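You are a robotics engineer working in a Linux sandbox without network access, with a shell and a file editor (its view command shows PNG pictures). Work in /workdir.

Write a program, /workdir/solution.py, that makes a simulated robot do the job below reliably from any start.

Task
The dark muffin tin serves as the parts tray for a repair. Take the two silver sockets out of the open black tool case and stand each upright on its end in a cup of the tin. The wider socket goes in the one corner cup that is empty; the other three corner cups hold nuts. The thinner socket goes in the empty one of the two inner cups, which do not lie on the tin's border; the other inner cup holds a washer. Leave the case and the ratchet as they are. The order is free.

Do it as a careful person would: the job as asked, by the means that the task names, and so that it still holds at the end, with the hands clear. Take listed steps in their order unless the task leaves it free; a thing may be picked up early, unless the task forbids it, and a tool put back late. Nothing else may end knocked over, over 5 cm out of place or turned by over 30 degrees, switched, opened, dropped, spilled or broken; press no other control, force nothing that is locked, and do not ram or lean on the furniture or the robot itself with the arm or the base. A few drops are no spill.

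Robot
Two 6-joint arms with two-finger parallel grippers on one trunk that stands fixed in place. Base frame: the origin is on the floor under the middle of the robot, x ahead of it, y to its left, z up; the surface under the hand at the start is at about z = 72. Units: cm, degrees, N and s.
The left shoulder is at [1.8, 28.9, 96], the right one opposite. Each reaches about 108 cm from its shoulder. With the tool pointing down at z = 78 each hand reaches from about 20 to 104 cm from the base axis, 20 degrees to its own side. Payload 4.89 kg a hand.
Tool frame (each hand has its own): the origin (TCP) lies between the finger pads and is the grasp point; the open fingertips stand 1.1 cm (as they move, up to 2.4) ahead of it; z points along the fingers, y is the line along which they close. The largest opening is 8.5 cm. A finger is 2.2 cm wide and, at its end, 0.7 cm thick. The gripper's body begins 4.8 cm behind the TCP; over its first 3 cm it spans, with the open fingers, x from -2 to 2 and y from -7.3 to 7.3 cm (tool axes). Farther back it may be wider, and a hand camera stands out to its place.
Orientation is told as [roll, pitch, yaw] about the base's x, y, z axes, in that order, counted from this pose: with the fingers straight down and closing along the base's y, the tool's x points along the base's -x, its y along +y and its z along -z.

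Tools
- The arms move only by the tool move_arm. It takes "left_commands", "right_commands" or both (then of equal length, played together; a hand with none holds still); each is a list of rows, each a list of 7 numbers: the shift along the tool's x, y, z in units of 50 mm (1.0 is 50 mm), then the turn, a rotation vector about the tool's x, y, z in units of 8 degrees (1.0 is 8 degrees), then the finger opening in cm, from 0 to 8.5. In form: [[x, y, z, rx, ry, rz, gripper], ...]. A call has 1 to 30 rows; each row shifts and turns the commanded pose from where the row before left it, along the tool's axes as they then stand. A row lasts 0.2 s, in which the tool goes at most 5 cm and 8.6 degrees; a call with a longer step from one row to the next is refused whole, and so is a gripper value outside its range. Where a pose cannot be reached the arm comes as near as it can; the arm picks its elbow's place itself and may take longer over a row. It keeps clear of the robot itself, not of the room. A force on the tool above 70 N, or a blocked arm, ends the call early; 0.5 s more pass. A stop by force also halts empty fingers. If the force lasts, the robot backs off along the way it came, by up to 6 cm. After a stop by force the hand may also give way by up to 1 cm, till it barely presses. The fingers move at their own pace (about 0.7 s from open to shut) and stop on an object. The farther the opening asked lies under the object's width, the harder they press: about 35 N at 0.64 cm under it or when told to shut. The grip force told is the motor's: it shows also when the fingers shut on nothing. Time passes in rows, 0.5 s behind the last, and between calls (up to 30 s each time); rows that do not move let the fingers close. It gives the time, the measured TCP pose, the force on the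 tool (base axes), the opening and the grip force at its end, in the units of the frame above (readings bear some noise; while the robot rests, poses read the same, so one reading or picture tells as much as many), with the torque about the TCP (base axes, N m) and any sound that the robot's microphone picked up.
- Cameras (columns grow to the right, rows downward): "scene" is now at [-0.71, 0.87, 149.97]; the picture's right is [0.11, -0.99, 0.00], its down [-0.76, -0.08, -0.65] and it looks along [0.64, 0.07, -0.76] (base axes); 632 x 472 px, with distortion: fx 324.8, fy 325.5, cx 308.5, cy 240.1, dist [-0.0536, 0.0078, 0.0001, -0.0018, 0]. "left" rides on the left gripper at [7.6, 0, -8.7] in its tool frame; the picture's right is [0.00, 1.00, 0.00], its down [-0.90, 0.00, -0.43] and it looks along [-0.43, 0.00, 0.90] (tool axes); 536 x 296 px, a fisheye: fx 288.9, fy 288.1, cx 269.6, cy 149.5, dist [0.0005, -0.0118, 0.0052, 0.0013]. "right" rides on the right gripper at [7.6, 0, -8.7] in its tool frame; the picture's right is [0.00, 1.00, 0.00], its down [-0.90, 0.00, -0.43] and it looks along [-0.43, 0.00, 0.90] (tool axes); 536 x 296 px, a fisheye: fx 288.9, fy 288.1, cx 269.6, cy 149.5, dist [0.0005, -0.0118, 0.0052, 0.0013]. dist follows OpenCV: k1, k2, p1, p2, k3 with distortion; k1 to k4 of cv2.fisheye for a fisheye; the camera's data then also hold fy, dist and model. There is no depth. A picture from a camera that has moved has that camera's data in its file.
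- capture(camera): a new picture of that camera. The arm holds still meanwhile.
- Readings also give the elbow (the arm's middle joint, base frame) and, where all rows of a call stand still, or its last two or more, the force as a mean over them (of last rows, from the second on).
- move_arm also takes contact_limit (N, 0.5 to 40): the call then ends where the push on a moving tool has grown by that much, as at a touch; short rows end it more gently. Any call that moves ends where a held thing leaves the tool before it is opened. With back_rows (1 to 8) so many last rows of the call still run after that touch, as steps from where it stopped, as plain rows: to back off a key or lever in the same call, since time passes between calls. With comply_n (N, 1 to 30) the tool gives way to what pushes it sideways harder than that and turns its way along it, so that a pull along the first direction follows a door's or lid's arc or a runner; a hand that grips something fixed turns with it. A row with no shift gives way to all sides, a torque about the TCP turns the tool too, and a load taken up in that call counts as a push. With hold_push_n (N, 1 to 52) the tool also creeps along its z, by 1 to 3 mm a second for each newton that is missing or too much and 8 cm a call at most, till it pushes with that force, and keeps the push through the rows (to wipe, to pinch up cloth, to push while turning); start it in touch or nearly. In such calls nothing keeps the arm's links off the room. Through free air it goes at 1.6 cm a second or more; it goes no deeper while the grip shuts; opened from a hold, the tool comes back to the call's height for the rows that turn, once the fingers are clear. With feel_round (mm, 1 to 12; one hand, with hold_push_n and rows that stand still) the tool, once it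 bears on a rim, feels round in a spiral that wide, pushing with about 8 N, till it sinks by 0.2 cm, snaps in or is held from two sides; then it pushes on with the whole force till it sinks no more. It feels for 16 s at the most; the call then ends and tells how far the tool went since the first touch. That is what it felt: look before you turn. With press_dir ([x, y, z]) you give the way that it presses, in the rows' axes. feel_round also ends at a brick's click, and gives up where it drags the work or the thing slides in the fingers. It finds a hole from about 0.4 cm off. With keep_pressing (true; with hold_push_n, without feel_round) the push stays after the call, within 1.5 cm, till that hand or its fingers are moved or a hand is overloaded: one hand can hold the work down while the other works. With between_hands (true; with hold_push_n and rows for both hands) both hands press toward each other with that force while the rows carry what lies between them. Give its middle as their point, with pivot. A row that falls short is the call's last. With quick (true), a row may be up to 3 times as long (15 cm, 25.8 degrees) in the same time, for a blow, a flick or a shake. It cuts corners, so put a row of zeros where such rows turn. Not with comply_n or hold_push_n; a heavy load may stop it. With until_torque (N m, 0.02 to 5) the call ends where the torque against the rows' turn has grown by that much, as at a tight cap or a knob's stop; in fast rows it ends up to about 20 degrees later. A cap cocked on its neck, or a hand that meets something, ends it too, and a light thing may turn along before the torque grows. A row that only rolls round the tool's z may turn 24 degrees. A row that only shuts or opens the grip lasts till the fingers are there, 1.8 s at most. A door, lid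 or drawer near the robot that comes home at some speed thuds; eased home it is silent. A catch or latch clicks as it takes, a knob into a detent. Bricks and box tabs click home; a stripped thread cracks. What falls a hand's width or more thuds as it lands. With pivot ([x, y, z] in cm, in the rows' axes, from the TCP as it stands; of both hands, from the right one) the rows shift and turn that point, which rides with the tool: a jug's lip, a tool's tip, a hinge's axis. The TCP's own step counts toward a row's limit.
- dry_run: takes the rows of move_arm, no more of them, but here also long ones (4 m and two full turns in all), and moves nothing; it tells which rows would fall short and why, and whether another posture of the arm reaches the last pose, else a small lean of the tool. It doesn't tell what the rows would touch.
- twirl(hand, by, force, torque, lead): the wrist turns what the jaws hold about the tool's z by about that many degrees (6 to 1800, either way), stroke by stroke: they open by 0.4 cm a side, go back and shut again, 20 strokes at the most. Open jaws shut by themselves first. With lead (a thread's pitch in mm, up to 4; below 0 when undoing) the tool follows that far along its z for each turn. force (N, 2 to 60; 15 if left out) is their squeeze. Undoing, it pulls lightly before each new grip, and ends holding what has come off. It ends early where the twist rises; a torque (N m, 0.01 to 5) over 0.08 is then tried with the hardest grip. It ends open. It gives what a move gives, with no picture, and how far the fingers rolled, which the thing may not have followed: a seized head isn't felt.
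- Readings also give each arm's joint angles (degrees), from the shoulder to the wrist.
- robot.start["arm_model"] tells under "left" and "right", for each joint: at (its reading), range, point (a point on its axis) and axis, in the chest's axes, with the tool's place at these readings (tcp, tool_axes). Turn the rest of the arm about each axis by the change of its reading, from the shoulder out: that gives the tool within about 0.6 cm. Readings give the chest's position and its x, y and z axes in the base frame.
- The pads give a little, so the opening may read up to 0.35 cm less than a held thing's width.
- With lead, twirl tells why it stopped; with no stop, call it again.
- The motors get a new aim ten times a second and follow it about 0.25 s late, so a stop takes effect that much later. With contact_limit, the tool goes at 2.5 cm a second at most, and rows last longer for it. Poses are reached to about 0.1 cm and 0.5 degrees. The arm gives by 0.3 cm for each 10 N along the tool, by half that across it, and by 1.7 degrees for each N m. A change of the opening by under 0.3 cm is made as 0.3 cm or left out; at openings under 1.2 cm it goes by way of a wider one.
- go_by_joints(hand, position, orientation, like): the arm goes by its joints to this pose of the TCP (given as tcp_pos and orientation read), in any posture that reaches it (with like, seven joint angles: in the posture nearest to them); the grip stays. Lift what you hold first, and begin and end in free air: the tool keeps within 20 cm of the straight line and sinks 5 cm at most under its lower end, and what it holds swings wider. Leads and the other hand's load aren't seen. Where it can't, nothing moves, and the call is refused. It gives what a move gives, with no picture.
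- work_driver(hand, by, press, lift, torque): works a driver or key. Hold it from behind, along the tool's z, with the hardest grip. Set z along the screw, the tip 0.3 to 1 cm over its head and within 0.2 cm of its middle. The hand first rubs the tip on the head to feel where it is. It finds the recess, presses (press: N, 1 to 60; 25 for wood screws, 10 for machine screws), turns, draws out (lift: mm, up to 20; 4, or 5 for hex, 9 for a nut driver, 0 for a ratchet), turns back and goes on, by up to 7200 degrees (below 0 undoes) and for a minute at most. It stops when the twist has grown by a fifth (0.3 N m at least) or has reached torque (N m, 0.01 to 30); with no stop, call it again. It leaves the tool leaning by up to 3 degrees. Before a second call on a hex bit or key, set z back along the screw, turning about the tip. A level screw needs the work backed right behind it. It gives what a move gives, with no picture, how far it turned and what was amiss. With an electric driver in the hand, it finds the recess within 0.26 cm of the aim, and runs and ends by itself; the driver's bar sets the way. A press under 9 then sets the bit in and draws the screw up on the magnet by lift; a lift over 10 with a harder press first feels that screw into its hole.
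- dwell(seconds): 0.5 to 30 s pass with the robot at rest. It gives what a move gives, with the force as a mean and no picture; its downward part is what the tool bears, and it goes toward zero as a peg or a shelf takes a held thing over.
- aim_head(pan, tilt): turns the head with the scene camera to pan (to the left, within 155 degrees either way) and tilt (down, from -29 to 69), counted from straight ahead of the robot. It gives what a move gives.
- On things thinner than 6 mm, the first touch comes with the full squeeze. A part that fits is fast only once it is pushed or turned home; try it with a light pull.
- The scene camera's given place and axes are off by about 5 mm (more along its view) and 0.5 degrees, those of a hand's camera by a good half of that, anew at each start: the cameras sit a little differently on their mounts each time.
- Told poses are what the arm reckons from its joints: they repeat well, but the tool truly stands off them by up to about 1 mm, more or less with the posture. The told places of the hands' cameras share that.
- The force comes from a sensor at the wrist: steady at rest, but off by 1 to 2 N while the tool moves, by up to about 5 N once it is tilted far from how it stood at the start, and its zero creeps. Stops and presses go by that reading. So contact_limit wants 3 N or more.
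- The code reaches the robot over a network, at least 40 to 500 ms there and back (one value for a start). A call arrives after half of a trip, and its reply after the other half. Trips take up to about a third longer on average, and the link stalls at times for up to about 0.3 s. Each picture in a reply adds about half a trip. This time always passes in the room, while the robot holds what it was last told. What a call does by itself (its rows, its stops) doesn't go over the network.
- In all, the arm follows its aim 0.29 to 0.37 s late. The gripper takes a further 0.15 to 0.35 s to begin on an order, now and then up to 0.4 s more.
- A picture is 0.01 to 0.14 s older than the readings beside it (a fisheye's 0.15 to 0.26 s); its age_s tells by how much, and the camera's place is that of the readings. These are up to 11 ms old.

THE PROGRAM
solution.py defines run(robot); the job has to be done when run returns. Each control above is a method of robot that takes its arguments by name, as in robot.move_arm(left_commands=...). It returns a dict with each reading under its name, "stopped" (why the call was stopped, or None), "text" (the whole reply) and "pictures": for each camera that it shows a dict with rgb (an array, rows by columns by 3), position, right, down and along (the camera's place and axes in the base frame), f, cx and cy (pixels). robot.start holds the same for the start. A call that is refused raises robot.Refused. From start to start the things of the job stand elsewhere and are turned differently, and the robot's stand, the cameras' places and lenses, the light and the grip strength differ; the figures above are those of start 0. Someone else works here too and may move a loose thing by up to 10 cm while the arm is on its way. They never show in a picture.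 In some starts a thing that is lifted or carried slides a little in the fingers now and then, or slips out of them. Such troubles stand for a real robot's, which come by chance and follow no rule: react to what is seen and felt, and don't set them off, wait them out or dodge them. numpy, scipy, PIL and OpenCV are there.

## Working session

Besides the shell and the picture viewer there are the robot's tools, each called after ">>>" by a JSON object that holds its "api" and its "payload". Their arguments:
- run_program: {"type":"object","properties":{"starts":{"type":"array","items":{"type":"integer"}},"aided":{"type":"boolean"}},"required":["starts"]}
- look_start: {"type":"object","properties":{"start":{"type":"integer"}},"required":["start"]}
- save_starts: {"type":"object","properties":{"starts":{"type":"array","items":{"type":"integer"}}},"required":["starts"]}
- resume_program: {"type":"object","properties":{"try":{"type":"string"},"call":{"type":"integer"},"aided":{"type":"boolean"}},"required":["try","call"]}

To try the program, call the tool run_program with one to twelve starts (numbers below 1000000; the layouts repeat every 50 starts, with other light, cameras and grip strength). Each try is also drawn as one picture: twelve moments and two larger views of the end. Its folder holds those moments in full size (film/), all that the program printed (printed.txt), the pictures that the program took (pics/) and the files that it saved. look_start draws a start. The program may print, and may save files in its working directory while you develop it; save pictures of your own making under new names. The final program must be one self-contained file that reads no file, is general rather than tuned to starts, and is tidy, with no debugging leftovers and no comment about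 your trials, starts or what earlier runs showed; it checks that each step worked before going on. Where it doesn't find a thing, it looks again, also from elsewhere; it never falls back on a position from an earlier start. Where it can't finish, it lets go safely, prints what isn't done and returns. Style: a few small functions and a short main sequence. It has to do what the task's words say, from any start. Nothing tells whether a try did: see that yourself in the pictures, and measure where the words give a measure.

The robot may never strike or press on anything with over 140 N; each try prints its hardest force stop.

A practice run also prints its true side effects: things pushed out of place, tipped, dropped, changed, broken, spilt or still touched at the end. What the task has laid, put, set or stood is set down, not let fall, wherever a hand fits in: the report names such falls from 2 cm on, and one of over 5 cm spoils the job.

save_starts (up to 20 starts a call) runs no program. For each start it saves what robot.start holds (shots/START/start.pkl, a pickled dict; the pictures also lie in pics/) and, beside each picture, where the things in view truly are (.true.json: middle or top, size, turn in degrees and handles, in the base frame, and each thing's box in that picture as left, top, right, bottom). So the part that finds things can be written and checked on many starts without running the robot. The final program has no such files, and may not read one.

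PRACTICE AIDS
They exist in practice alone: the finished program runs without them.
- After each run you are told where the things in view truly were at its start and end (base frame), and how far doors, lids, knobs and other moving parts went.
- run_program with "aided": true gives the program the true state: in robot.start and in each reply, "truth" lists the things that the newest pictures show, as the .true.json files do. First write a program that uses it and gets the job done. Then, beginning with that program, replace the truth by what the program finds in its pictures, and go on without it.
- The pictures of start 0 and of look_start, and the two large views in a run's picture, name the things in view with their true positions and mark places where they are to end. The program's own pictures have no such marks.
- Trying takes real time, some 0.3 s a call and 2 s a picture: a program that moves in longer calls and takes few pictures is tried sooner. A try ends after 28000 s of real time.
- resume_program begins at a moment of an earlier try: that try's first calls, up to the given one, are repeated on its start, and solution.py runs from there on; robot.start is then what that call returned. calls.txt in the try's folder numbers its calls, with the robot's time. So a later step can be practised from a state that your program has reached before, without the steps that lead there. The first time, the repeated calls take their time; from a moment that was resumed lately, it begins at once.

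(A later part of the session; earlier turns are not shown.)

```bash
cd /workdir && cat src/a_head.py src/b_geom.py src/c_plan.py
```

```text
"""Stand the two sockets from the tool case in their cups of the muffin tin.

Lengths are in cm and angles in degrees, in the base frame unless said otherwise.
A place is (x, y, yaw) on the table.  A pose is (x, y, z, pitch, yaw) of a TCP: the
fingers always close level, and a positive pitch leans the wrist away from the camera.
"""
from collections import namedtuple
from contextlib import suppress
from itertools import product
from operator import itemgetter

import cv2
import numpy as np
from scipy import ndimage
from scipy.sparse.csgraph import dijkstra
from scipy.spatial.transform import Rotation

# The things
TABLE = 72.0
CASE_HALF, CASE_FLOOR, CASE_RIM = np.array([17.5, 12.0]), TABLE + 0.8, TABLE + 4.5
LID_CENTRE, LID_LEAN = np.array([0, 15.3, TABLE + 16.3]), 10
TIN_HALF, CUP_FLOOR, TIN_RIM = np.array([17.5, 13.25]), TABLE + 0.4, TABLE + 3.3
CUP_RADIUS, CUP_TAPER = 3.5, 0.345
CUPS = np.array(list(product((-12.0, -4.0, 4.0, 12.0), (-8.33, 0.0, 8.33))))
CORNER_CUPS, INNER_CUPS = [0, 2, 9, 11], [4, 7]
RADIUS, LENGTH = {"wide": 1.25, "thin": 0.86}, 2.6

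# The robot
SIDES = {"left": 1, "right": -1}
CAMERA = np.array([7.6, 0, -8.7])
CAMERA_AXES = np.array([[0, 1, 0], [-0.903, 0, -0.43], [-0.43, 0, 0.903]])
WORK_CENTRE, WORK_REACH = np.array([80, 0, TABLE]), 65
STILL = [0] * 6
PARKING = np.array([48, 55, TABLE + 42, -20, -55])

# The way of working
WIDE_OPEN, CUP_OPENING, SQUEEZE = 8.5, 4.0, 0.7
SLACK, TIGHT_SLACK = 1.4, 0.35
HOVER, LOW, MIDDLE, HIGH = 6.5, 15, 26, 39
BLOCKED, REGRASP, DRAG, RETRY = 40, 8, 38, 5
ROUNDS, TIME_ALLOWED = 60, 5400

first = itemgetter(0)


# ---------------------------------------------------------------- geometry

def turned(yaw):
    cos, sin = np.cos(np.radians(yaw)), np.sin(np.radians(yaw))
    return np.array([[cos, -sin, 0], [sin, cos, 0], [0, 0, 1]])


def wrapped(angle):
    return (angle + 180) % 360 - 180


def norm(vectors):
    return np.sqrt(np.einsum("...i,...i", vectors, vectors))


def at_height(xy, z):
    xy = np.asarray(xy, float)[..., :2]
    return np.concatenate([xy, np.full_like(xy[..., :1], z)], axis=-1)


def to_base(place, points):
    """A thing's own points in the base frame; for a row of places, a row of results."""
    x, y, yaw = place.T[..., None] if np.ndim(place) > 1 else place
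    ahead, left, z = np.moveaxis(np.asarray(points, float), -1, 0)
    cos, sin = np.cos(np.radians(yaw)), np.sin(np.radians(yaw))
    return np.stack(np.broadcast_arrays(x + cos * ahead - sin * left, y + sin * ahead + cos * left, z), -1)


def to_local(place, points):
    return (np.asarray(points) - [place[0], place[1], 0]) @ turned(place[2])


def tool_axes(poses):
    """The tool's x, y and z axes at each pose, as the rows of a matrix."""
    pitch, yaw = np.radians(poses[..., 3]), np.radians(poses[..., 4])
    cp, sp, cy, sy = np.cos(pitch), np.sin(pitch), np.cos(yaw), np.sin(yaw)
    axes = [-cp * cy, -cp * sy, sp, -sy, cy, 0 * cy, -sp * cy, -sp * sy, -cp]
    return np.stack(axes, -1).reshape(*poses.shape[:-1], 3, 3)


def poses_at(point, spot, pitch, yaw):
    """The poses that bring a spot of the tool's frame to a point; all four broadcast."""
    poses = np.stack(np.broadcast_arrays(*np.moveaxis(point, -1, 0), pitch, yaw), -1) * 1.0
    poses[..., :3] -= np.einsum("...i,...ij->...j", spot, tool_axes(poses))
    return poses


def raised(poses, by):
    return poses + [0, 0, by, 0, 0]


# ---------------------------------------------------------------- obstacles
# An obstacle is a function that gives the distance of points from it.

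def box(place, centre, half, lean=0):
    axes = turned(place[2]) @ Rotation.from_euler("x", -lean, degrees=True).as_matrix()
    centre = to_base(place, centre)
    return lambda points: norm(np.maximum(np.abs((points - centre) @ axes) - half, 0))


def case_obstacles(case):
    """The lid, which leans back from the hinge, its latch and the case's walls."""
    def walls(points):
        local = np.abs(to_local(case, points))
        beside = np.abs((local[..., :2] - CASE_HALF + 0.4).max(-1)) - 0.4
        return np.hypot(np.maximum(beside, 0), np.maximum(local[..., 2] - CASE_RIM, 0))

    return [box(case, LID_CENTRE, (18, 1.8, 12.5), LID_LEAN),
            box(case, (11.5, 17.6, TABLE + 29.2), (3.2, 1.2, 1.7), LID_LEAN), walls]


def off_cup(tin, points):
    """How far the points are from the axis of the nearest cup."""
    x, y, _ = np.moveaxis(np.abs(to_local(tin, points)), -1, 0)
    return np.hypot(np.abs(x - 8) - 4, np.minimum(y, np.abs(y - 8.33)))


def tin_obstacle(tin):
    slab = box(tin, (0, 0, TABLE), (*TIN_HALF, TIN_RIM - TABLE))

    def distance(points):
        room = CUP_RADIUS - 0.25 - CUP_TAPER * np.maximum(TIN_RIM - points[..., 2], 0) - off_cup(tin, points)
        return np.hypot(slab(points), np.maximum(room, 0))

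    return distance


def ratchet_obstacle(ratchet):
    def distance(points):
        x, y, z = np.moveaxis(to_local(ratchet, points), -1, 0)
        half_width = np.interp(x, (0.5, 1.5, 5.5, 7), (1.4, 0.8, 0.8, 1.7))
        return norm(np.maximum(np.stack([np.abs(x) - 10, np.abs(y) - half_width, z - CASE_FLOOR - 3.2], -1), 0))

    return distance


def room(obstacles, points):
    return np.min([obstacle(points) for obstacle in obstacles], 0)


def within(place, half, points):
    return (np.abs(to_local(place, points)[..., :2]) < half).all(-1)


def ground(case, tin, points):
    """The height of what bears a socket at the points; NaN on the cups' slopes."""
    off = off_cup(tin, points)
    return np.select([within(case, CASE_HALF, points), off < 1.8, off < 3, within(tin, TIN_HALF, points)],
                     [CASE_FLOOR, CUP_FLOOR, np.nan, TIN_RIM], TABLE)


# ---------------------------------------------------------------- the arm's reach and room

def arm_heading(hand, poses):
    """The bearing (radians) of the upright plane in which the arm bends."""
    wrist = poses[..., :3] - 24.2 * tool_axes(poses)[..., 2, :]
    dx, dy = wrist[..., 0] - 6, wrist[..., 1] - 42 * SIDES[hand]
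    return np.arctan2(dy, dx) + SIDES[hand] * np.arcsin(13.4 / np.maximum(np.hypot(dx, dy), 14))


def unwound(hand, poses):
    """The same poses with the yaw counted the way round that the wrist can turn."""
    heading = np.degrees(arm_heading(hand, poses))
    return np.concatenate([poses[..., :4], (heading + wrapped(poses[..., 4] - heading))[..., None]], -1)


def hand_balls(opening):
    """Balls (x, y, z, radius) in the tool's frame that fill the gripper and its camera."""
    half = opening / 2
    finger = [(0.7, half + 0.4, 1.9, 0.45), (-0.7, half + 0.4, 1.9, 0.45), (0, half + 0.7, 1.1, 0.72),
              (0.5, half + 0.8, -0.2, 0.7), (-0.5, half + 0.8, -0.2, 0.7), (0, half + 1.9, -2.8, 1.5),
              (0, 5.2, -6.3, 1.8)]
    return np.array([(x, side * y, z, radius) for x, y, z, radius in finger for side in (-1, 1)]
                    + [(0, 0, -5, 2.3), (*CAMERA, 2.5)])


def arm_shape(hand, poses, opening):
    """Centres and radii of balls that fill the arm, its stretch and the wrist's roll."""
    side, up = SIDES[hand], np.array([0.0, 0.0, 1.0])
    shoulder = np.array([6.0, 42.0 * side, 96.0])
    axes, heading = tool_axes(poses), arm_heading(hand, poses)
    ahead = np.stack([np.cos(heading), np.sin(heading), 0 * heading], -1)
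    out, along = side * np.cross(up, ahead), axes[:, 2]
    link = np.cross(along, side * out)
    link /= norm(link)[:, None]
    wrist = poses[:, :3] - 24.2 * along
    knuckle = wrist - 10 * link
    span = knuckle + 13.4 * out - shoulder
    stretch = norm(span)
    rise = np.arcsin(span[:, 2] / stretch) + np.arccos(
        np.clip((stretch ** 2 + 42.5 ** 2 - 39.2 ** 2) / (2 * 42.5 * stretch), -1, 1))
    elbow = shoulder + 42.5 * (np.cos(rise)[:, None] * ahead + np.sin(rise)[:, None] * up)
    links = [(elbow - 14 * out, elbow, 6.0, 3), (elbow, knuckle + 14.2 * out, 5.6, 14),
             (knuckle + 14.7 * out, knuckle, 4.2, 5), (knuckle - 2.3 * link, wrist + link, 4.2, 5),
             (wrist - 2.3 * along, wrist + 14 * along, 4.2, 6)]
    balls = hand_balls(opening)
    centres = np.concatenate([np.linspace(a, b, count, axis=1) for a, b, _, count in links]
                             + [poses[:, None, :3] + balls[:, :3] @ axes], 1)
    radii = np.concatenate([[radius] * count for *_, radius, count in links] + [balls[:, 3]])
    return centres, radii, stretch, np.degrees(np.arccos(np.clip(-(axes[:, 0] * link).sum(-1), -1, 1)))


def risk(hand, poses, obstacles, opening):
    """A cost that grows near things and near the arm's limits; infinite out of reach."""
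    centres, radii, stretch, roll = arm_shape(hand, poses.reshape(-1, 5), opening)
    within = (stretch > 25) & (stretch < 81.55) & (roll < 169)
    centres, margins = centres[within], 0.12 + 0.17 * radii
    costs = np.full(within.shape, np.inf)
    costs[within] = 2 * np.exp((stretch[within] - 81.5) / 0.7) + 0.3 * (roll[within] / 169) ** 8
    over_ground = np.where(radii > 1, centres[..., 2] - CASE_FLOOR, np.inf)
    for distance in [over_ground] + [obstacle(centres) for obstacle in obstacles]:
        costs[within] += 12 * np.exp(((radii - distance) / margins).max(-1))
    return costs.reshape(poses.shape[:-1])


def steps_between(start, end, step):
    """Poses up to the end that lie at most step cm and twice as many degrees apart."""
    count = max(norm((end - start)[:3]), norm((end - start)[3:]) / 2) / step
    return np.linspace(start, end, int(np.ceil(max(count, 1))) + 1)[1:]


def leg_costs(hand, legs, obstacles, opening):
    """The summed risk along each straight leg; infinite where it would run into something."""
    samples = [steps_between(start, end, 2) for start, end in legs]
    costs = risk(hand, np.vstack(samples), obstacles, opening)
    costs[costs > BLOCKED] = np.inf
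    return np.add.reduceat(costs, np.cumsum([0] + [len(poses) for poses in samples[:-1]]))


def plan_route(hand, start, goal, obstacles, opening):
    """The corner poses of a short, low-risk way through a road map, or None."""
    ends = unwound(hand, np.array([start, goal]))
    straight = risk(hand, np.vstack([ends[0], steps_between(*ends, 1)]), obstacles, opening)
    if straight.max() < min(max(straight[0], straight[-1]) + 0.5, BLOCKED):
        return ends[1:]
    rng = np.random.default_rng(0)
    share = rng.uniform(-0.2, 1.2, (900, 1)).clip(0, 1)
    nodes = ends[0] + share * (ends[1] - ends[0]) + rng.normal(size=(900, 5)) * [11, 9, 0, 10, 15]
    nodes[:, 2] = TABLE + rng.uniform(11, 42, 900)
    nodes = np.vstack([raised(ends, by) for by in (6, 14, 27)] + [nodes])
    nodes = np.vstack([ends, nodes[risk(hand, nodes, obstacles, opening) < 2][:260]])
    lengths = norm((nodes[:, None] - nodes) * [1, 1, 1, 0.2, 0.1])
    linked = lengths.argsort(1).argsort(1) < 16
    linked[:2] = True
    a, b = np.nonzero(np.triu(linked | linked.T, 1))
    weights = np.full(lengths.shape, np.inf)
    weights[a, b] = 3 + lengths[a, b] + 2 * leg_costs(hand, zip(nodes[a], nodes[b]), obstacles, opening)
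    following = dijkstra(weights, directed=False, indices=1, return_predecessors=True)[1]
    way = [following[0]]
    while way[-1] > 1:
        way.append(following[way[-1]])
    return nodes[way] if way[-1] == 1 else None


def plan_look(hand, points, poses, obstacles, opening):
    """The cost of the best of the poses from which to see polished things at the points, and that pose.

    A polished top is only bright where it mirrors neither the lid nor the arm.
    """
    axes, (centres, radii, *_) = tool_axes(poses), arm_shape(hand, poses, opening)
    costs = risk(hand, poses, obstacles, opening)
    for point in points:
        sight = poses[:, :3] + CAMERA @ axes - point
        right, down, along = np.einsum("nij,nj->in", CAMERA_AXES @ axes, -sight)
        off_axis = np.degrees(np.arctan2(np.hypot(right / 1.8, down), along))
        slant = np.degrees(np.arccos(sight[:, 2] / norm(sight)))
        rays = point + np.concatenate([np.linspace(0.13, 0.75, 11)[:, None] * sight[:, None],
                                       np.linspace(0.13, 2.2, 21)[:, None] * sight[:, None] * [-1, -1, 1]], 1)
        gaps = [(norm(rays[:, :, None] - centres[:, None]) - radii).min(-1)] + [o(rays) for o in obstacles]
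        costs += (4 * np.clip(2 - np.min(gaps, (0, 2)), 0, 2) + np.minimum((off_axis / 22) ** 8, 40)
                  + (slant / 28) ** 4 + norm(sight) / 20) / len(points)
    return costs.min(), poses[costs.argmin()]


# ---------------------------------------------------------------- choosing a grasp

UPRIGHT, LYING, INVERTED = "upright", "lying", "inverted"
YAWS = np.arange(-180.0, 180, 5)

# A lying socket's yaw is the way that its open end points.
Socket = namedtuple("Socket", "name centre posture yaw", defaults=[0])
# Row by row: the pitch to take a socket and to set it down, its middle in the tool's frame,
# the tool's yaw less the socket's, and a cost.  All rows pinch the same width.
Grasps = namedtuple("Grasps", "pick put spot twist cost width")
Transfer = namedtuple("Transfer", "cost hand width spot pick put")


def downward(pitch):
    """The way down in the tool's frame."""
    return np.stack([-np.sin(np.radians(pitch)), 0 * pitch, np.cos(np.radians(pitch))], -1)


def tip_depth(pitch):
    """How far the fingers' lowest edge lies under the TCP."""
    return np.abs(downward(pitch)) @ [1.1, 0, 2.35]


def standing_grasps(radius):
    """Holds on a standing socket: in the pads' middle or, for reach and in tight spots, at their edge."""
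    pitch, x, z = np.vstack([grid(range(-30, 61, 5), 0, 0.85 + 0.6 * radius), grid((-10, 5, 20), (-0.6, 0.6), 2),
                             grid((45, 50, 55), 0.5, 1.9), grid((48, 51), 0.7, 2.05)]).T
    spot = np.stack([x, 0 * x, z], -1) + 0.6 * downward(pitch)
    return Grasps(pitch, pitch, spot, 0 * x, ((pitch - 12) / 28) ** 2 + 14 * x ** 2, 2 * radius)


def lying_grasps(width, twists):
    """Holds that only carry a lying socket to where there is room to right it."""
    pitch, aside, twist = grid(range(-20, 51, 10), (-0.8, 0, 0.8), twists).T
    level = downward(pitch - 90)
    spot = (2 * level[:, 2] + aside)[:, None] * level + (tip_depth(pitch) - 0.55)[:, None] * downward(pitch)
    return Grasps(pitch, pitch, spot, twist, (pitch / 25) ** 2 + 3 * np.abs(aside + pitch / 80), width)


def righting_grasps(radius):
    """Holds across a lying socket that swing its open end up, so far that it settles upright when let go."""
    pick = np.concatenate([np.arange(-45.0, 0, 5), np.arange(25.0, 60, 5)])
    put = pick - np.sign(pick) * (90 - 0.55 * np.degrees(np.arctan2(2 * radius, LENGTH)))
    pitches = np.column_stack([pick, put])
    depths = tip_depth(pitches) - [radius - 0.2, LENGTH / 2 - 0.4]
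    spot = np.einsum("nij,nj->ni", np.linalg.pinv(downward(pitches)), depths)
    return Grasps(pick, put, spot, 180 * (pick < 0), 0 * pick, 2 * radius)


def approaches(hand, grasps, pitches, points, yaws, slack, obstacles):
    """By grasp, point and yaw of the socket, the risk of coming straight down there, and the pose."""
    poses = poses_at(np.reshape(points, (-1, 1, 3)), grasps.spot[:, None, None],
                     pitches[:, None, None], yaws + grasps.twist[:, None, None])
    costs = risk(hand, poses, obstacles, grasps.width + slack)
    hopeful = costs < BLOCKED
    costs[hopeful] += risk(hand, raised(poses[hopeful], HOVER), obstacles, grasps.width + slack) / 2
    return np.where(hopeful, costs, np.inf), unwound(hand, poses)


def endings(hand, grasps, targets, onward, obstacles):
    """By grasp, the costs and poses of all ways to leave the socket at one of the targets."""
    costs, poses = approaches(hand, grasps, grasps.put, targets, YAWS, TIGHT_SLACK, obstacles)
    return (costs + onward).reshape(len(costs), -1) + grasps.cost[:, None], poses.reshape(len(costs), -1, 5)


def cost_from(points, grasps, targets, onward, obstacles):
    """By point and yaw, the cost of taking a socket up again there and going on by way of the targets."""
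    return REGRASP + np.min([approaches(hand, grasps, grasps.pick, points, YAWS, SLACK, obstacles)[0]
                             + endings(hand, grasps, targets, onward, obstacles)[0].min(1)[:, None, None]
                             for hand in SIDES], (0, 1))


def repeats(poses, tried):
    """A cost for poses that are like those tried in vain before."""
    return sum(RETRY * np.exp(-norm((poses - pose) / [2, 2, 2, 25, 25]) ** 2) for pose in tried)


def transfers(socket, grasps, targets, onward, obstacles, tried):
    """Each hand's cheapest transfer of the socket to one of the targets; the fingers may have to go in tight."""
    yaws = socket.yaw if socket.posture == LYING else YAWS
    for hand in SIDES:
        (roomy, picks), (tight, _) = (approaches(hand, grasps, grasps.pick, socket.centre, yaws, slack, obstacles)
                                      for slack in (SLACK, TIGHT_SLACK))
        pick_costs = np.minimum(roomy, tight + 3) + repeats(picks, tried)
        rows = np.argsort(pick_costs.min((1, 2)) + grasps.cost)[:16]
        best, picks = Grasps(*(field[rows] for field in grasps[:-1]), grasps.width), picks[rows]
        put_costs, puts = endings(hand, best, targets, onward, obstacles)
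        costs = pick_costs[rows] + put_costs[:, :, None] + np.abs(picks[..., 4] - puts[:, :, None, 4]) / 300
        row, put, pick = np.unravel_index(costs.argmin(), costs.shape)
        yield Transfer(costs.min(), hand, best.width, best.spot[row], picks[row, 0, pick], puts[row, put])


def plan_transfer(socket, cup, rests, obstacles, tried):
    """The best next transfer: into the cup, or else to a rest in the case from where a better grasp can go on."""
    radius = RADIUS[socket.name]
    standing, righting = standing_grasps(radius), righting_grasps(radius)
    stands, beds = np.vstack([cup, at_height(rests, CASE_FLOOR + LENGTH / 2)]), at_height(rests, CASE_FLOOR + radius)
    from_stands = np.append(0, cost_from(stands[1:], standing, cup, 0, obstacles).min(1))[:, None]
    if socket.posture == UPRIGHT:
        ways = [(standing, stands, from_stands)]
    else:
        from_beds = cost_from(beds, righting, stands, from_stands, obstacles)
        ways = [(righting._replace(pick=righting.put, put=righting.pick, twist=righting.twist + 180), beds, from_beds)]
        if socket.posture == LYING:
            ways = [(righting, stands, from_stands), (lying_grasps(2 * radius, (0, 180)), beds, from_beds),
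                    (lying_grasps(LENGTH, (-90, 90)), beds, from_beds)]
    return min((transfer for way in ways for transfer in transfers(socket, *way, obstacles, tried)), key=first)


def plan_drag(socket, obstacles, tried):
    """The best way to draw the socket into the open with shut fingertips on its top: a transfer of no width."""
    lying = socket.posture == LYING
    ways = circle(4, 2 if lying else 8) @ turned(socket.yaw).T
    way = max(ways, key=lambda way: room(obstacles, socket.centre + np.linspace(0, way, 9)).sum())
    pitch, yaw = grid(range(-20, 31, 5), YAWS).T
    spots, drags = [0, 0, 2.35] + (RADIUS[socket.name] if lying else LENGTH / 2) * downward(pitch), []
    for hand in SIDES:
        picks, puts = (unwound(hand, poses_at(socket.centre + shift, spots, pitch, yaw)) for shift in (0, way))
        costs = risk(hand, np.array([picks, puts, raised(picks, HOVER), raised(puts, HOVER)]), obstacles, 0).max(0)
        costs = np.where(costs < BLOCKED, costs, np.inf) + DRAG + (pitch / 15) ** 2 + repeats(picks, tried)
        drags.append(Transfer(costs.min(), hand, 0, *(rows[costs.argmin()] for rows in (spots, picks, puts))))
    return min(drags, key=first)
```

```bash
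cd /workdir && cat src/d1_view.py src/d2_find.py src/d3_sock.py src/d4_bench.py
```

```text
# ---------------------------------------------------------------- pictures

class View:
    """A picture that can be read at points of the base frame."""

    def __init__(self, picture, shift=0):
        self.picture = picture
        self.position = np.array(picture["position"]) + shift
        self.axes = np.array([picture[axis] for axis in ("right", "down", "along")])
        red, green, blue = cv2.split(cv2.GaussianBlur(np.float32(picture["rgb"]), (0, 0), 0.6) + 8)
        light, warmth = np.log((red + green + blue) / 3), np.log(red / blue)
        self.layers = {"light": light, "white": np.log(blue),
                       "black": np.clip(np.minimum(0.55 - warmth, 4.7 - light) / 0.3, -1, 1)}

    def pixels(self, points):
        lens = self.picture
        x, y, z = np.moveaxis((points - self.position) @ self.axes.T, -1, 0)
        k, r = [*lens.get("dist", []), 0, 0, 0, 0, 0], np.hypot(x, y) + 1e-9
        if lens.get("model") == "fisheye":
            angle = np.arctan2(r, z)
            scale = angle * np.polyval([k[3], k[2], k[1], k[0], 1], angle ** 2) / r
            u, v = x * scale, y * scale
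        else:
            x, y, r = np.array([x, y, r]) / np.maximum(z, r / 2)
            scale = np.polyval([k[4], k[1], k[0], 1], r ** 2) + 2 * k[2] * y + 2 * k[3] * x
            u, v = x * scale + k[3] * r ** 2, y * scale + k[2] * r ** 2
        return lens["f"] * u + lens["cx"], lens.get("fy", lens["f"]) * v + lens["cy"]

    def at(self, points, layer="light"):
        """The layer's values at the points; NaN where they are not in the picture."""
        return ndimage.map_coordinates(self.layers[layer], self.pixels(points)[::-1], order=1, cval=np.nan)

    def blank_out(self, corners):
        """Take what lies behind a convex thing for unseen."""
        hull = cv2.convexHull(np.int32(np.stack(self.pixels(corners), -1)))
        for layer in self.layers.values():
            cv2.fillConvexPoly(layer, hull, np.nan)


def grid(*ranges):
    """All combinations of the ranges' values, one to a row."""
    return np.stack(np.meshgrid(*ranges, indexing="ij"), -1).reshape(-1, len(ranges)) * 1.0


def climb(score, guess, spans, rounds=6, count=5):
    """The best-scoring values and their score, found on ever finer grids around a guess."""
    offsets = grid(*[np.linspace(-span, span, count) for span in spans])
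    for scale in 0.5 ** np.arange(rounds):
        trials = guess + scale * offsets
        scores = score(trials)
        guess = trials[scores.argmax()]
    return guess, scores.max()


def contrast(bright, dark, scale):
    """From -1 to 1, how far the first values exceed the second; 0 where either is unseen."""
    return np.nan_to_num(np.tanh((bright - dark) / scale))


def mount_error(picture, pose):
    """How far a hand's camera sits off its told place, from the pale edges of the open fingers."""
    view, axes = View(picture), tool_axes(pose)
    edges = np.vstack([grid(1.1, (4.37, 5.0), np.linspace(-2.4, -0.4, 6)), grid(1.1, np.linspace(4.5, 4.85, 6), -2.67)])
    inward = np.repeat([[0, 1, 0], [0, -1, 0], [0, 0, 1.5]], 6, 0)

    def light(shifts, depth):
        points = np.vstack([(edges + depth * inward) * [1, side, 1] for side in (-1, 1)])
        return view.at(pose[:3] + (points - shifts[:, None]) @ axes)

    def fit(shifts):
        return sum(contrast(light(shifts, depth), light(shifts, -depth), 0.8).mean(-1) for depth in (0.03, 0.12))

    shift, quality = climb(fit, np.zeros(3), [0.8, 0.6, 1.1], 5, 13)
    return shift if quality > 0.9 else np.zeros(3)


def hand_view(picture, pose, gap, error):
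    """A hand camera's view with its place corrected and the fingers blanked out."""
    axes, half, tip = tool_axes(pose), gap / 2, 2.55 - 1.3 * (gap / 8.5) ** 3
    view = View(picture, error @ axes)
    pad = np.vstack([grid((-1.3, 1.2), (half - 0.1, half + 1), tip), grid((-1.3, 1.2), (half - 0.1, half + 1.8), -4)])
    links = grid((-2, 1.6), (half - 0.3, half + 4.2), (tip - 4.2, -8))
    for part, side in product((pad, links), (-1, 1)):
        view.blank_out(pose[:3] + part * [1, side, 1] @ axes)
    return view


# ---------------------------------------------------------------- finding the case and the tin

def circle(radius, count=16):
    angles = np.linspace(0, 2 * np.pi, count, endpoint=False)
    return radius * np.stack([np.cos(angles), np.sin(angles), 0 * angles], -1)


def disc(radius):
    return np.vstack([circle(share * radius, round(40 * share)) for share in np.linspace(0.1, 1, 7)])


def outline(half, z):
    """Points along the sides of a level rectangle."""
    along = np.linspace(-0.88, 0.88, 9)
    return at_height(np.vstack([grid(along, (-1, 1)), grid((-1, 1), along)]) * half, z)


def peaks(rating):
    """The flat indices of a map's local maxima, the highest first."""
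    found = np.flatnonzero(rating == ndimage.maximum_filter(rating, 9))
    return found[np.argsort(-rating.flat[found])]


def search(parts, centre, reach, step):
    """The few places around a centre where a pattern fits best.

    Each part of the pattern is a function that rates points, with its points at one height.
    """
    side, yaws = np.arange(-reach, reach, step), np.arange(-180, 180, 4)
    area = centre[:2] + grid(side, side)
    maps = [np.float32(rate(at_height(area, points[0, 2]))).reshape(len(side), -1) / len(points)
            for rate, points in parts]
    totals = np.array([sum(np.roll(rating, -shift, (0, 1)) for rating, (_, points) in zip(maps, parts)
                           for shift in np.rint(points @ turned(yaw)[:2].T / step).astype(int)) for yaw in yaws])
    return np.column_stack([area, yaws[totals.argmax(0).flat]])[peaks(totals.max(0))[:5]]


def blackness(views, points):
    return np.nan_to_num([view.at(points, "black") for view in views])


def cup_likeness(views, centres, width, count):
    outer, inner = (centres[..., None, :] + circle(CUP_RADIUS + way * width, count) for way in (1, -1))
    return np.max([contrast(view.at(outer), view.at(inner), 0.2).mean(-1) for view in views], 0)


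def fit_tin(views, guess):
    """The tin's place, from the rims of its cups, and how well they fit."""
    def fit(places):
        return cup_likeness(views, to_base(places, at_height(CUPS, TIN_RIM)), width, 32).mean(-1)

    for width in (0.4, 0.15):
        guess, quality = climb(fit, guess, np.array([3, 3, 8]) * width, 4)
    return guess, quality


def find_tin(views, centre, reach):
    """The tin's place, with its y pointing away from the robot, and how well it fits."""
    cups = (lambda centres: cup_likeness(views, centres, 0.45, 12), at_height(CUPS, TIN_RIM))
    place = search([cups], centre, reach, 0.5)[0]
    return fit_tin(views, place + [0, 0, 180 * (to_local(place, np.zeros(3))[1] > 0)])


def on_lid(points):
    """Points given across, up and through the lid, in the case's frame."""
    return Rotation.from_euler("x", 90 - LID_LEAN, degrees=True).apply(points) + LID_CENTRE


def case_edges(grown):
    return np.vstack([outline(CASE_HALF + grown, CASE_RIM + grown), outline(CASE_HALF + grown, TABLE - grown)]
                     + [on_lid(outline(CASE_HALF + grown, way * (1.25 + grown))) for way in (-1, 1)])


def fit_case(views, guess):
    """The case's place, from its black edges against the room, and how well they fit."""
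    def fit(places):
        inside, outside = (blackness(views, to_base(places, case_edges(way * width - 0.1))) for way in (-1, 1))
        return (inside - outside).mean((0, 2))

    for width in (0.8, 0.25):
        guess, quality = climb(fit, guess, np.array([2, 2, 6]) * width, 4)
    return guess, quality


def find_case(views, centre, reach, tin):
    """The case's place, from its black tray and lid, and how well it fits."""
    def solid(points):
        on_tin = within(tin, TIN_HALF, points) & (points[:, 2] <= CASE_RIM)
        seen = blackness(views, points)
        return np.where(on_tin, -1, (seen.mean(0) + seen.min(0)) / 2)

    lid = [(lambda points: solid(points) / 2, on_lid(grid(np.linspace(-16, 16, 9), up, 0))) for up in (-8, 10)]
    around = (lambda points: -blackness(views, points).min(0), outline(CASE_HALF + 1.5, CASE_RIM))
    places = search(lid + [(solid, outline(CASE_HALF - 1.5, CASE_RIM)), around], centre, reach, 1)
    return max((fit_case(views, place) for place in places), key=itemgetter(1))


def find_ratchet(views, case):
    """The ratchet's place: bright cap, collar, neck and head in a line on the case's black floor."""
    def black(points):
        return np.where(within(case, CASE_HALF, points), blackness(views, points).mean(0), 1)

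    def fit(places):
        return black(to_base(places, dark)).mean(-1) - black(to_base(places, bright)).mean(-1)

    bright = grid((-9.4, -8.6, -1, 0, 1.5, 3, 4.5, 6, 7, 9.3), (-0.4, 0.4), CASE_FLOOR + 2)
    dark = at_height(np.vstack([grid((-10.8, -6, -3, 10.8), 0), grid((-9, -5, 0, 3, 5), (-1.8, 1.8))]), CASE_FLOOR + 2)
    return climb(fit, search([(lambda points: -black(points), bright), (black, dark)], case, 24, 0.4)[0], (0.5, 0.5, 4), 3)


# ---------------------------------------------------------------- finding the sockets

def all_round(contrasts):
    """A rating of an outline that is high only if none of its parts is missing."""
    return (contrasts.mean(-1) + contrasts.min(-1)) / 2


def fit_standing(view, name, spot):
    """How well a standing socket fits near a spot on the ground, by the evenly bright rim of its top."""
    def fit(centres):
        tops = at_height(centres, spot[2] + LENGTH)[:, None]
        bore, rim, inside, outside, around = (view.at(tops + circle(share * RADIUS[name], 24), "white")
                                              for share in (0.55, 0.82, 0.92, 1.08, 1.22))
        edge = 0.7 * contrast(rim, around, 0.5) + 0.3 * contrast(inside, outside, 0.4)
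        uneven = rim.std(-1) + np.maximum((bore - rim).mean(-1), 0)
        return all_round(edge.reshape(-1, 8, 3).mean(-1)) - 1.5 * np.nan_to_num(uneven, nan=1)

    centre, quality = climb(fit, spot[:2], (1, 1), 3, 15)
    hollow = view.at(at_height(centre, spot[2] + LENGTH) + disc(0.8 * RADIUS[name]), "white").std() > 0.2
    return quality, Socket(name, at_height(centre, spot[2] + LENGTH / 2), UPRIGHT if hollow else INVERTED)


def fit_lying(view, name, spot):
    """How well a lying socket fits near a spot on the ground, by the bright band along its back."""
    radius = RADIUS[name]

    def fit(places):
        def white(along=np.linspace(-1.1, 1.1, 5), across=np.linspace(-0.45, 0.45, 4)):
            points = to_base(places, grid(along, np.multiply(across, radius), spot[2] + 1.7 * radius))
            return view.at(points, "white").reshape(len(places), len(along), -1)

        band = white()
        ends = contrast(band[:, ::4], white(along=(-1.6, 1.6)), 0.6).mean(2)
        sides = contrast(band.mean(2, keepdims=True), white(across=(-1.1, 1.1)), 0.6).mean(1)
        return all_round(np.hstack([ends, sides])) - np.nan_to_num(band.std(1), nan=1).mean(1)

    places = grid(*spot[:2, None] + np.linspace(-0.8, 0.8, 7), range(0, 180, 12))
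    (*centre, yaw), quality = climb(fit, places[fit(places).argmax()], (0.2, 0.2, 8), 3)
    return quality, Socket(name, at_height(centre, spot[2] + radius), LYING, yaw)


def bright_spots(view, centre, reach, height):
    """The spots at a height around a centre over which something small shines, the brightest first."""
    side = np.arange(-reach, reach, 0.25)
    area = at_height(centre[:2] + grid(side, side), height)
    white = np.nan_to_num(view.at(area + [0, 0, 2.2], "white"), nan=3).reshape(len(side), -1)
    filled = ndimage.grey_closing(white, 7)
    shine = ndimage.gaussian_filter(filled - ndimage.grey_opening(filled, 14), 2.5)
    return [area[peak] for peak in peaks(shine) if shine.flat[peak] > 0.15]


def fit_socket(view, name, spot):
    """How well the named socket fits near a spot on the ground, and how it stands or lies there."""
    standing = max((fit_standing(view, kind, spot) for kind in RADIUS), key=first)
    lying = fit_lying(view, name, spot)
    quality, socket = standing if standing[0] > 0.7 * lying[0] else lying
    return quality * (socket.name == name), socket


def facing(socket, way):
    """The lying socket with its yaw toward that end which points more or less this way."""
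    return socket._replace(yaw=socket.yaw + 180 * ((way @ turned(socket.yaw))[0] < 0))


def shows_bore(view, socket):
    """Whether the end of a lying socket to which its yaw points has a dark hole."""
    face = disc(0.9 * RADIUS[socket.name])[:, ::-1] + [LENGTH / 2, 0, 0]
    face = face[face[:, 2] < 0.4 * RADIUS[socket.name]] @ turned(socket.yaw).T
    return np.ptp(np.percentile(view.at(socket.centre + face, "white"), (12, 70))) > 0.38


def holds_metal(view, cup):
    return np.ptp(np.percentile(view.at(at_height(cup, CUP_FLOOR + 0.6) + disc(2), "white"), (30, 90))) > 0.85


# ---------------------------------------------------------------- what is known of the table

class Setback(Exception):
    """A step did not work out; the things have to be looked at anew."""


class Bench:
    """Where the things were last seen, the cup that each socket belongs in, and the poses tried in vain."""

    def __init__(self):
        self.case = self.tin = self.ratchet = None
        self.sockets, self.goals, self.tried = {}, {}, []

    def cups(self, numbers):
        """Where the middle of a socket is that stands in each of these cups."""
        return to_base(self.tin, at_height(CUPS[numbers], CUP_FLOOR + LENGTH / 2))

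    def is_home(self, name):
        socket = self.sockets.get(name)
        return bool(socket) and socket.posture == UPRIGHT and norm(socket.centre - self.cups(self.goals[name])) < 1.7

    def obstacles(self, but=None):
        """All that is known to be in the way, and the table behind the tin, where things may be stacked."""
        if self.case is None:
            return []
        things = case_obstacles(self.case) + [tin_obstacle(self.tin), box(self.tin, (0, 29.5, TABLE), (19, 13, 12))]
        if self.ratchet is not None:
            things.append(ratchet_obstacle(self.ratchet))
        return things + [box(np.zeros(3), socket.centre, (1, 1, 1.3))
                         for socket in self.sockets.values() if socket.name != but]

    def cup_around(self, socket):
        """The middle, at the socket's height, of the cup that it is in, or None."""
        cup = min(at_height(self.cups(slice(None)), socket.centre[2]), key=lambda cup: norm(cup - socket.centre))
        return cup if norm(cup - socket.centre) < 2.5 else None

    def aim_for(self, socket):
        """Within a cup the fingers only fit in the middle, and gather the socket there."""
        cup = self.cup_around(socket)
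        return socket if cup is None else socket._replace(centre=cup)

    def plan(self, socket):
        """The socket's next transfer."""
        cup, obstacles = self.cups(self.goals[socket.name]), self.obstacles(socket.name)
        rests = to_base(self.case, grid(np.linspace(-13.5, 13.5, 7), (-8, -4, 0, 4), CASE_FLOOR + LENGTH / 2))
        rests = rests[room(obstacles, rests) > 2.2]
        transfer = min(plan_transfer(self.aim_for(socket), cup, rests, obstacles, self.tried),
                       plan_drag(socket, obstacles, self.tried), key=first)
        if transfer.cost == np.inf or room(obstacles, cup) < 2.2:
            raise Setback(f"no hand can bring the {socket.name} socket to its cup")
        return transfer

    def lookouts(self):
        """Where to search, and from what height: the case and the tin, around them, and the case from close by."""
        halves = [to_base(place, [x, 0, CASE_RIM]) for place in (self.case, self.tin) for x in (-9, 9)]
        around = at_height((self.case + self.tin) / 2, CASE_RIM) + circle(28, 6)
        nooks = to_base(self.case, grid((-13, 0, 13), (8, -8), CASE_RIM))
        return [*product([*halves, *around], [MIDDLE]), *product(nooks, [LOW])]

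    def is_other_thing(self, view, socket):
        """Whether what looks like this socket is some other known thing, or lies behind one."""
        sight = view.position - socket.centre - [0, 0, 1]

        def hides(points):
            return (norm(np.cross(np.reshape(points, (-1, 3)) - view.position, sight)) < 1.5 * norm(sight)).any()

        filled = [cup for cup in CORNER_CUPS + INNER_CUPS if cup not in self.goals.values()]
        return (ratchet_obstacle(self.ratchet)(socket.centre) < 0.3
                or not room(self.obstacles(socket.name), view.position - np.linspace(0, 0.85 * sight, 30)).all()
                or hides([other.centre + [0, 0, 1] for other in self.sockets.values() if other.name != socket.name])
                or socket.posture != LYING and hides(at_height(self.cups(filled), CUP_FLOOR + 0.6)))

    def candidates(self, view, name, centre, reach, least):
        """What looks like the named socket around a centre, the likeliest first; glare on the table may deceive."""
        found = []
        for height in (CUP_FLOOR, TIN_RIM):
            for spot in bright_spots(view, centre, reach, height):
                spot = at_height(spot, ground(self.case, self.tin, spot))
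                if abs(spot[2] - height) < 1:
                    quality, socket = fit_socket(view, name, spot)
                    found.append((quality - 0.17 * (spot[2] == TABLE), socket))
        found.sort(key=lambda fit: 0.2 * (fit[1].posture == LYING) - fit[0])
        return [socket for quality, socket in found if quality > least and not self.is_other_thing(view, socket)]

    def recognise(self, view, name, centre):
        """Note and give the socket as a close view shows it, at or around where it should be; else None."""
        self.sockets.pop(name, None)
        found = self.candidates(view, name, centre, 16, 0.45)
        return self.sockets.setdefault(name, found[0]) if found else None
```

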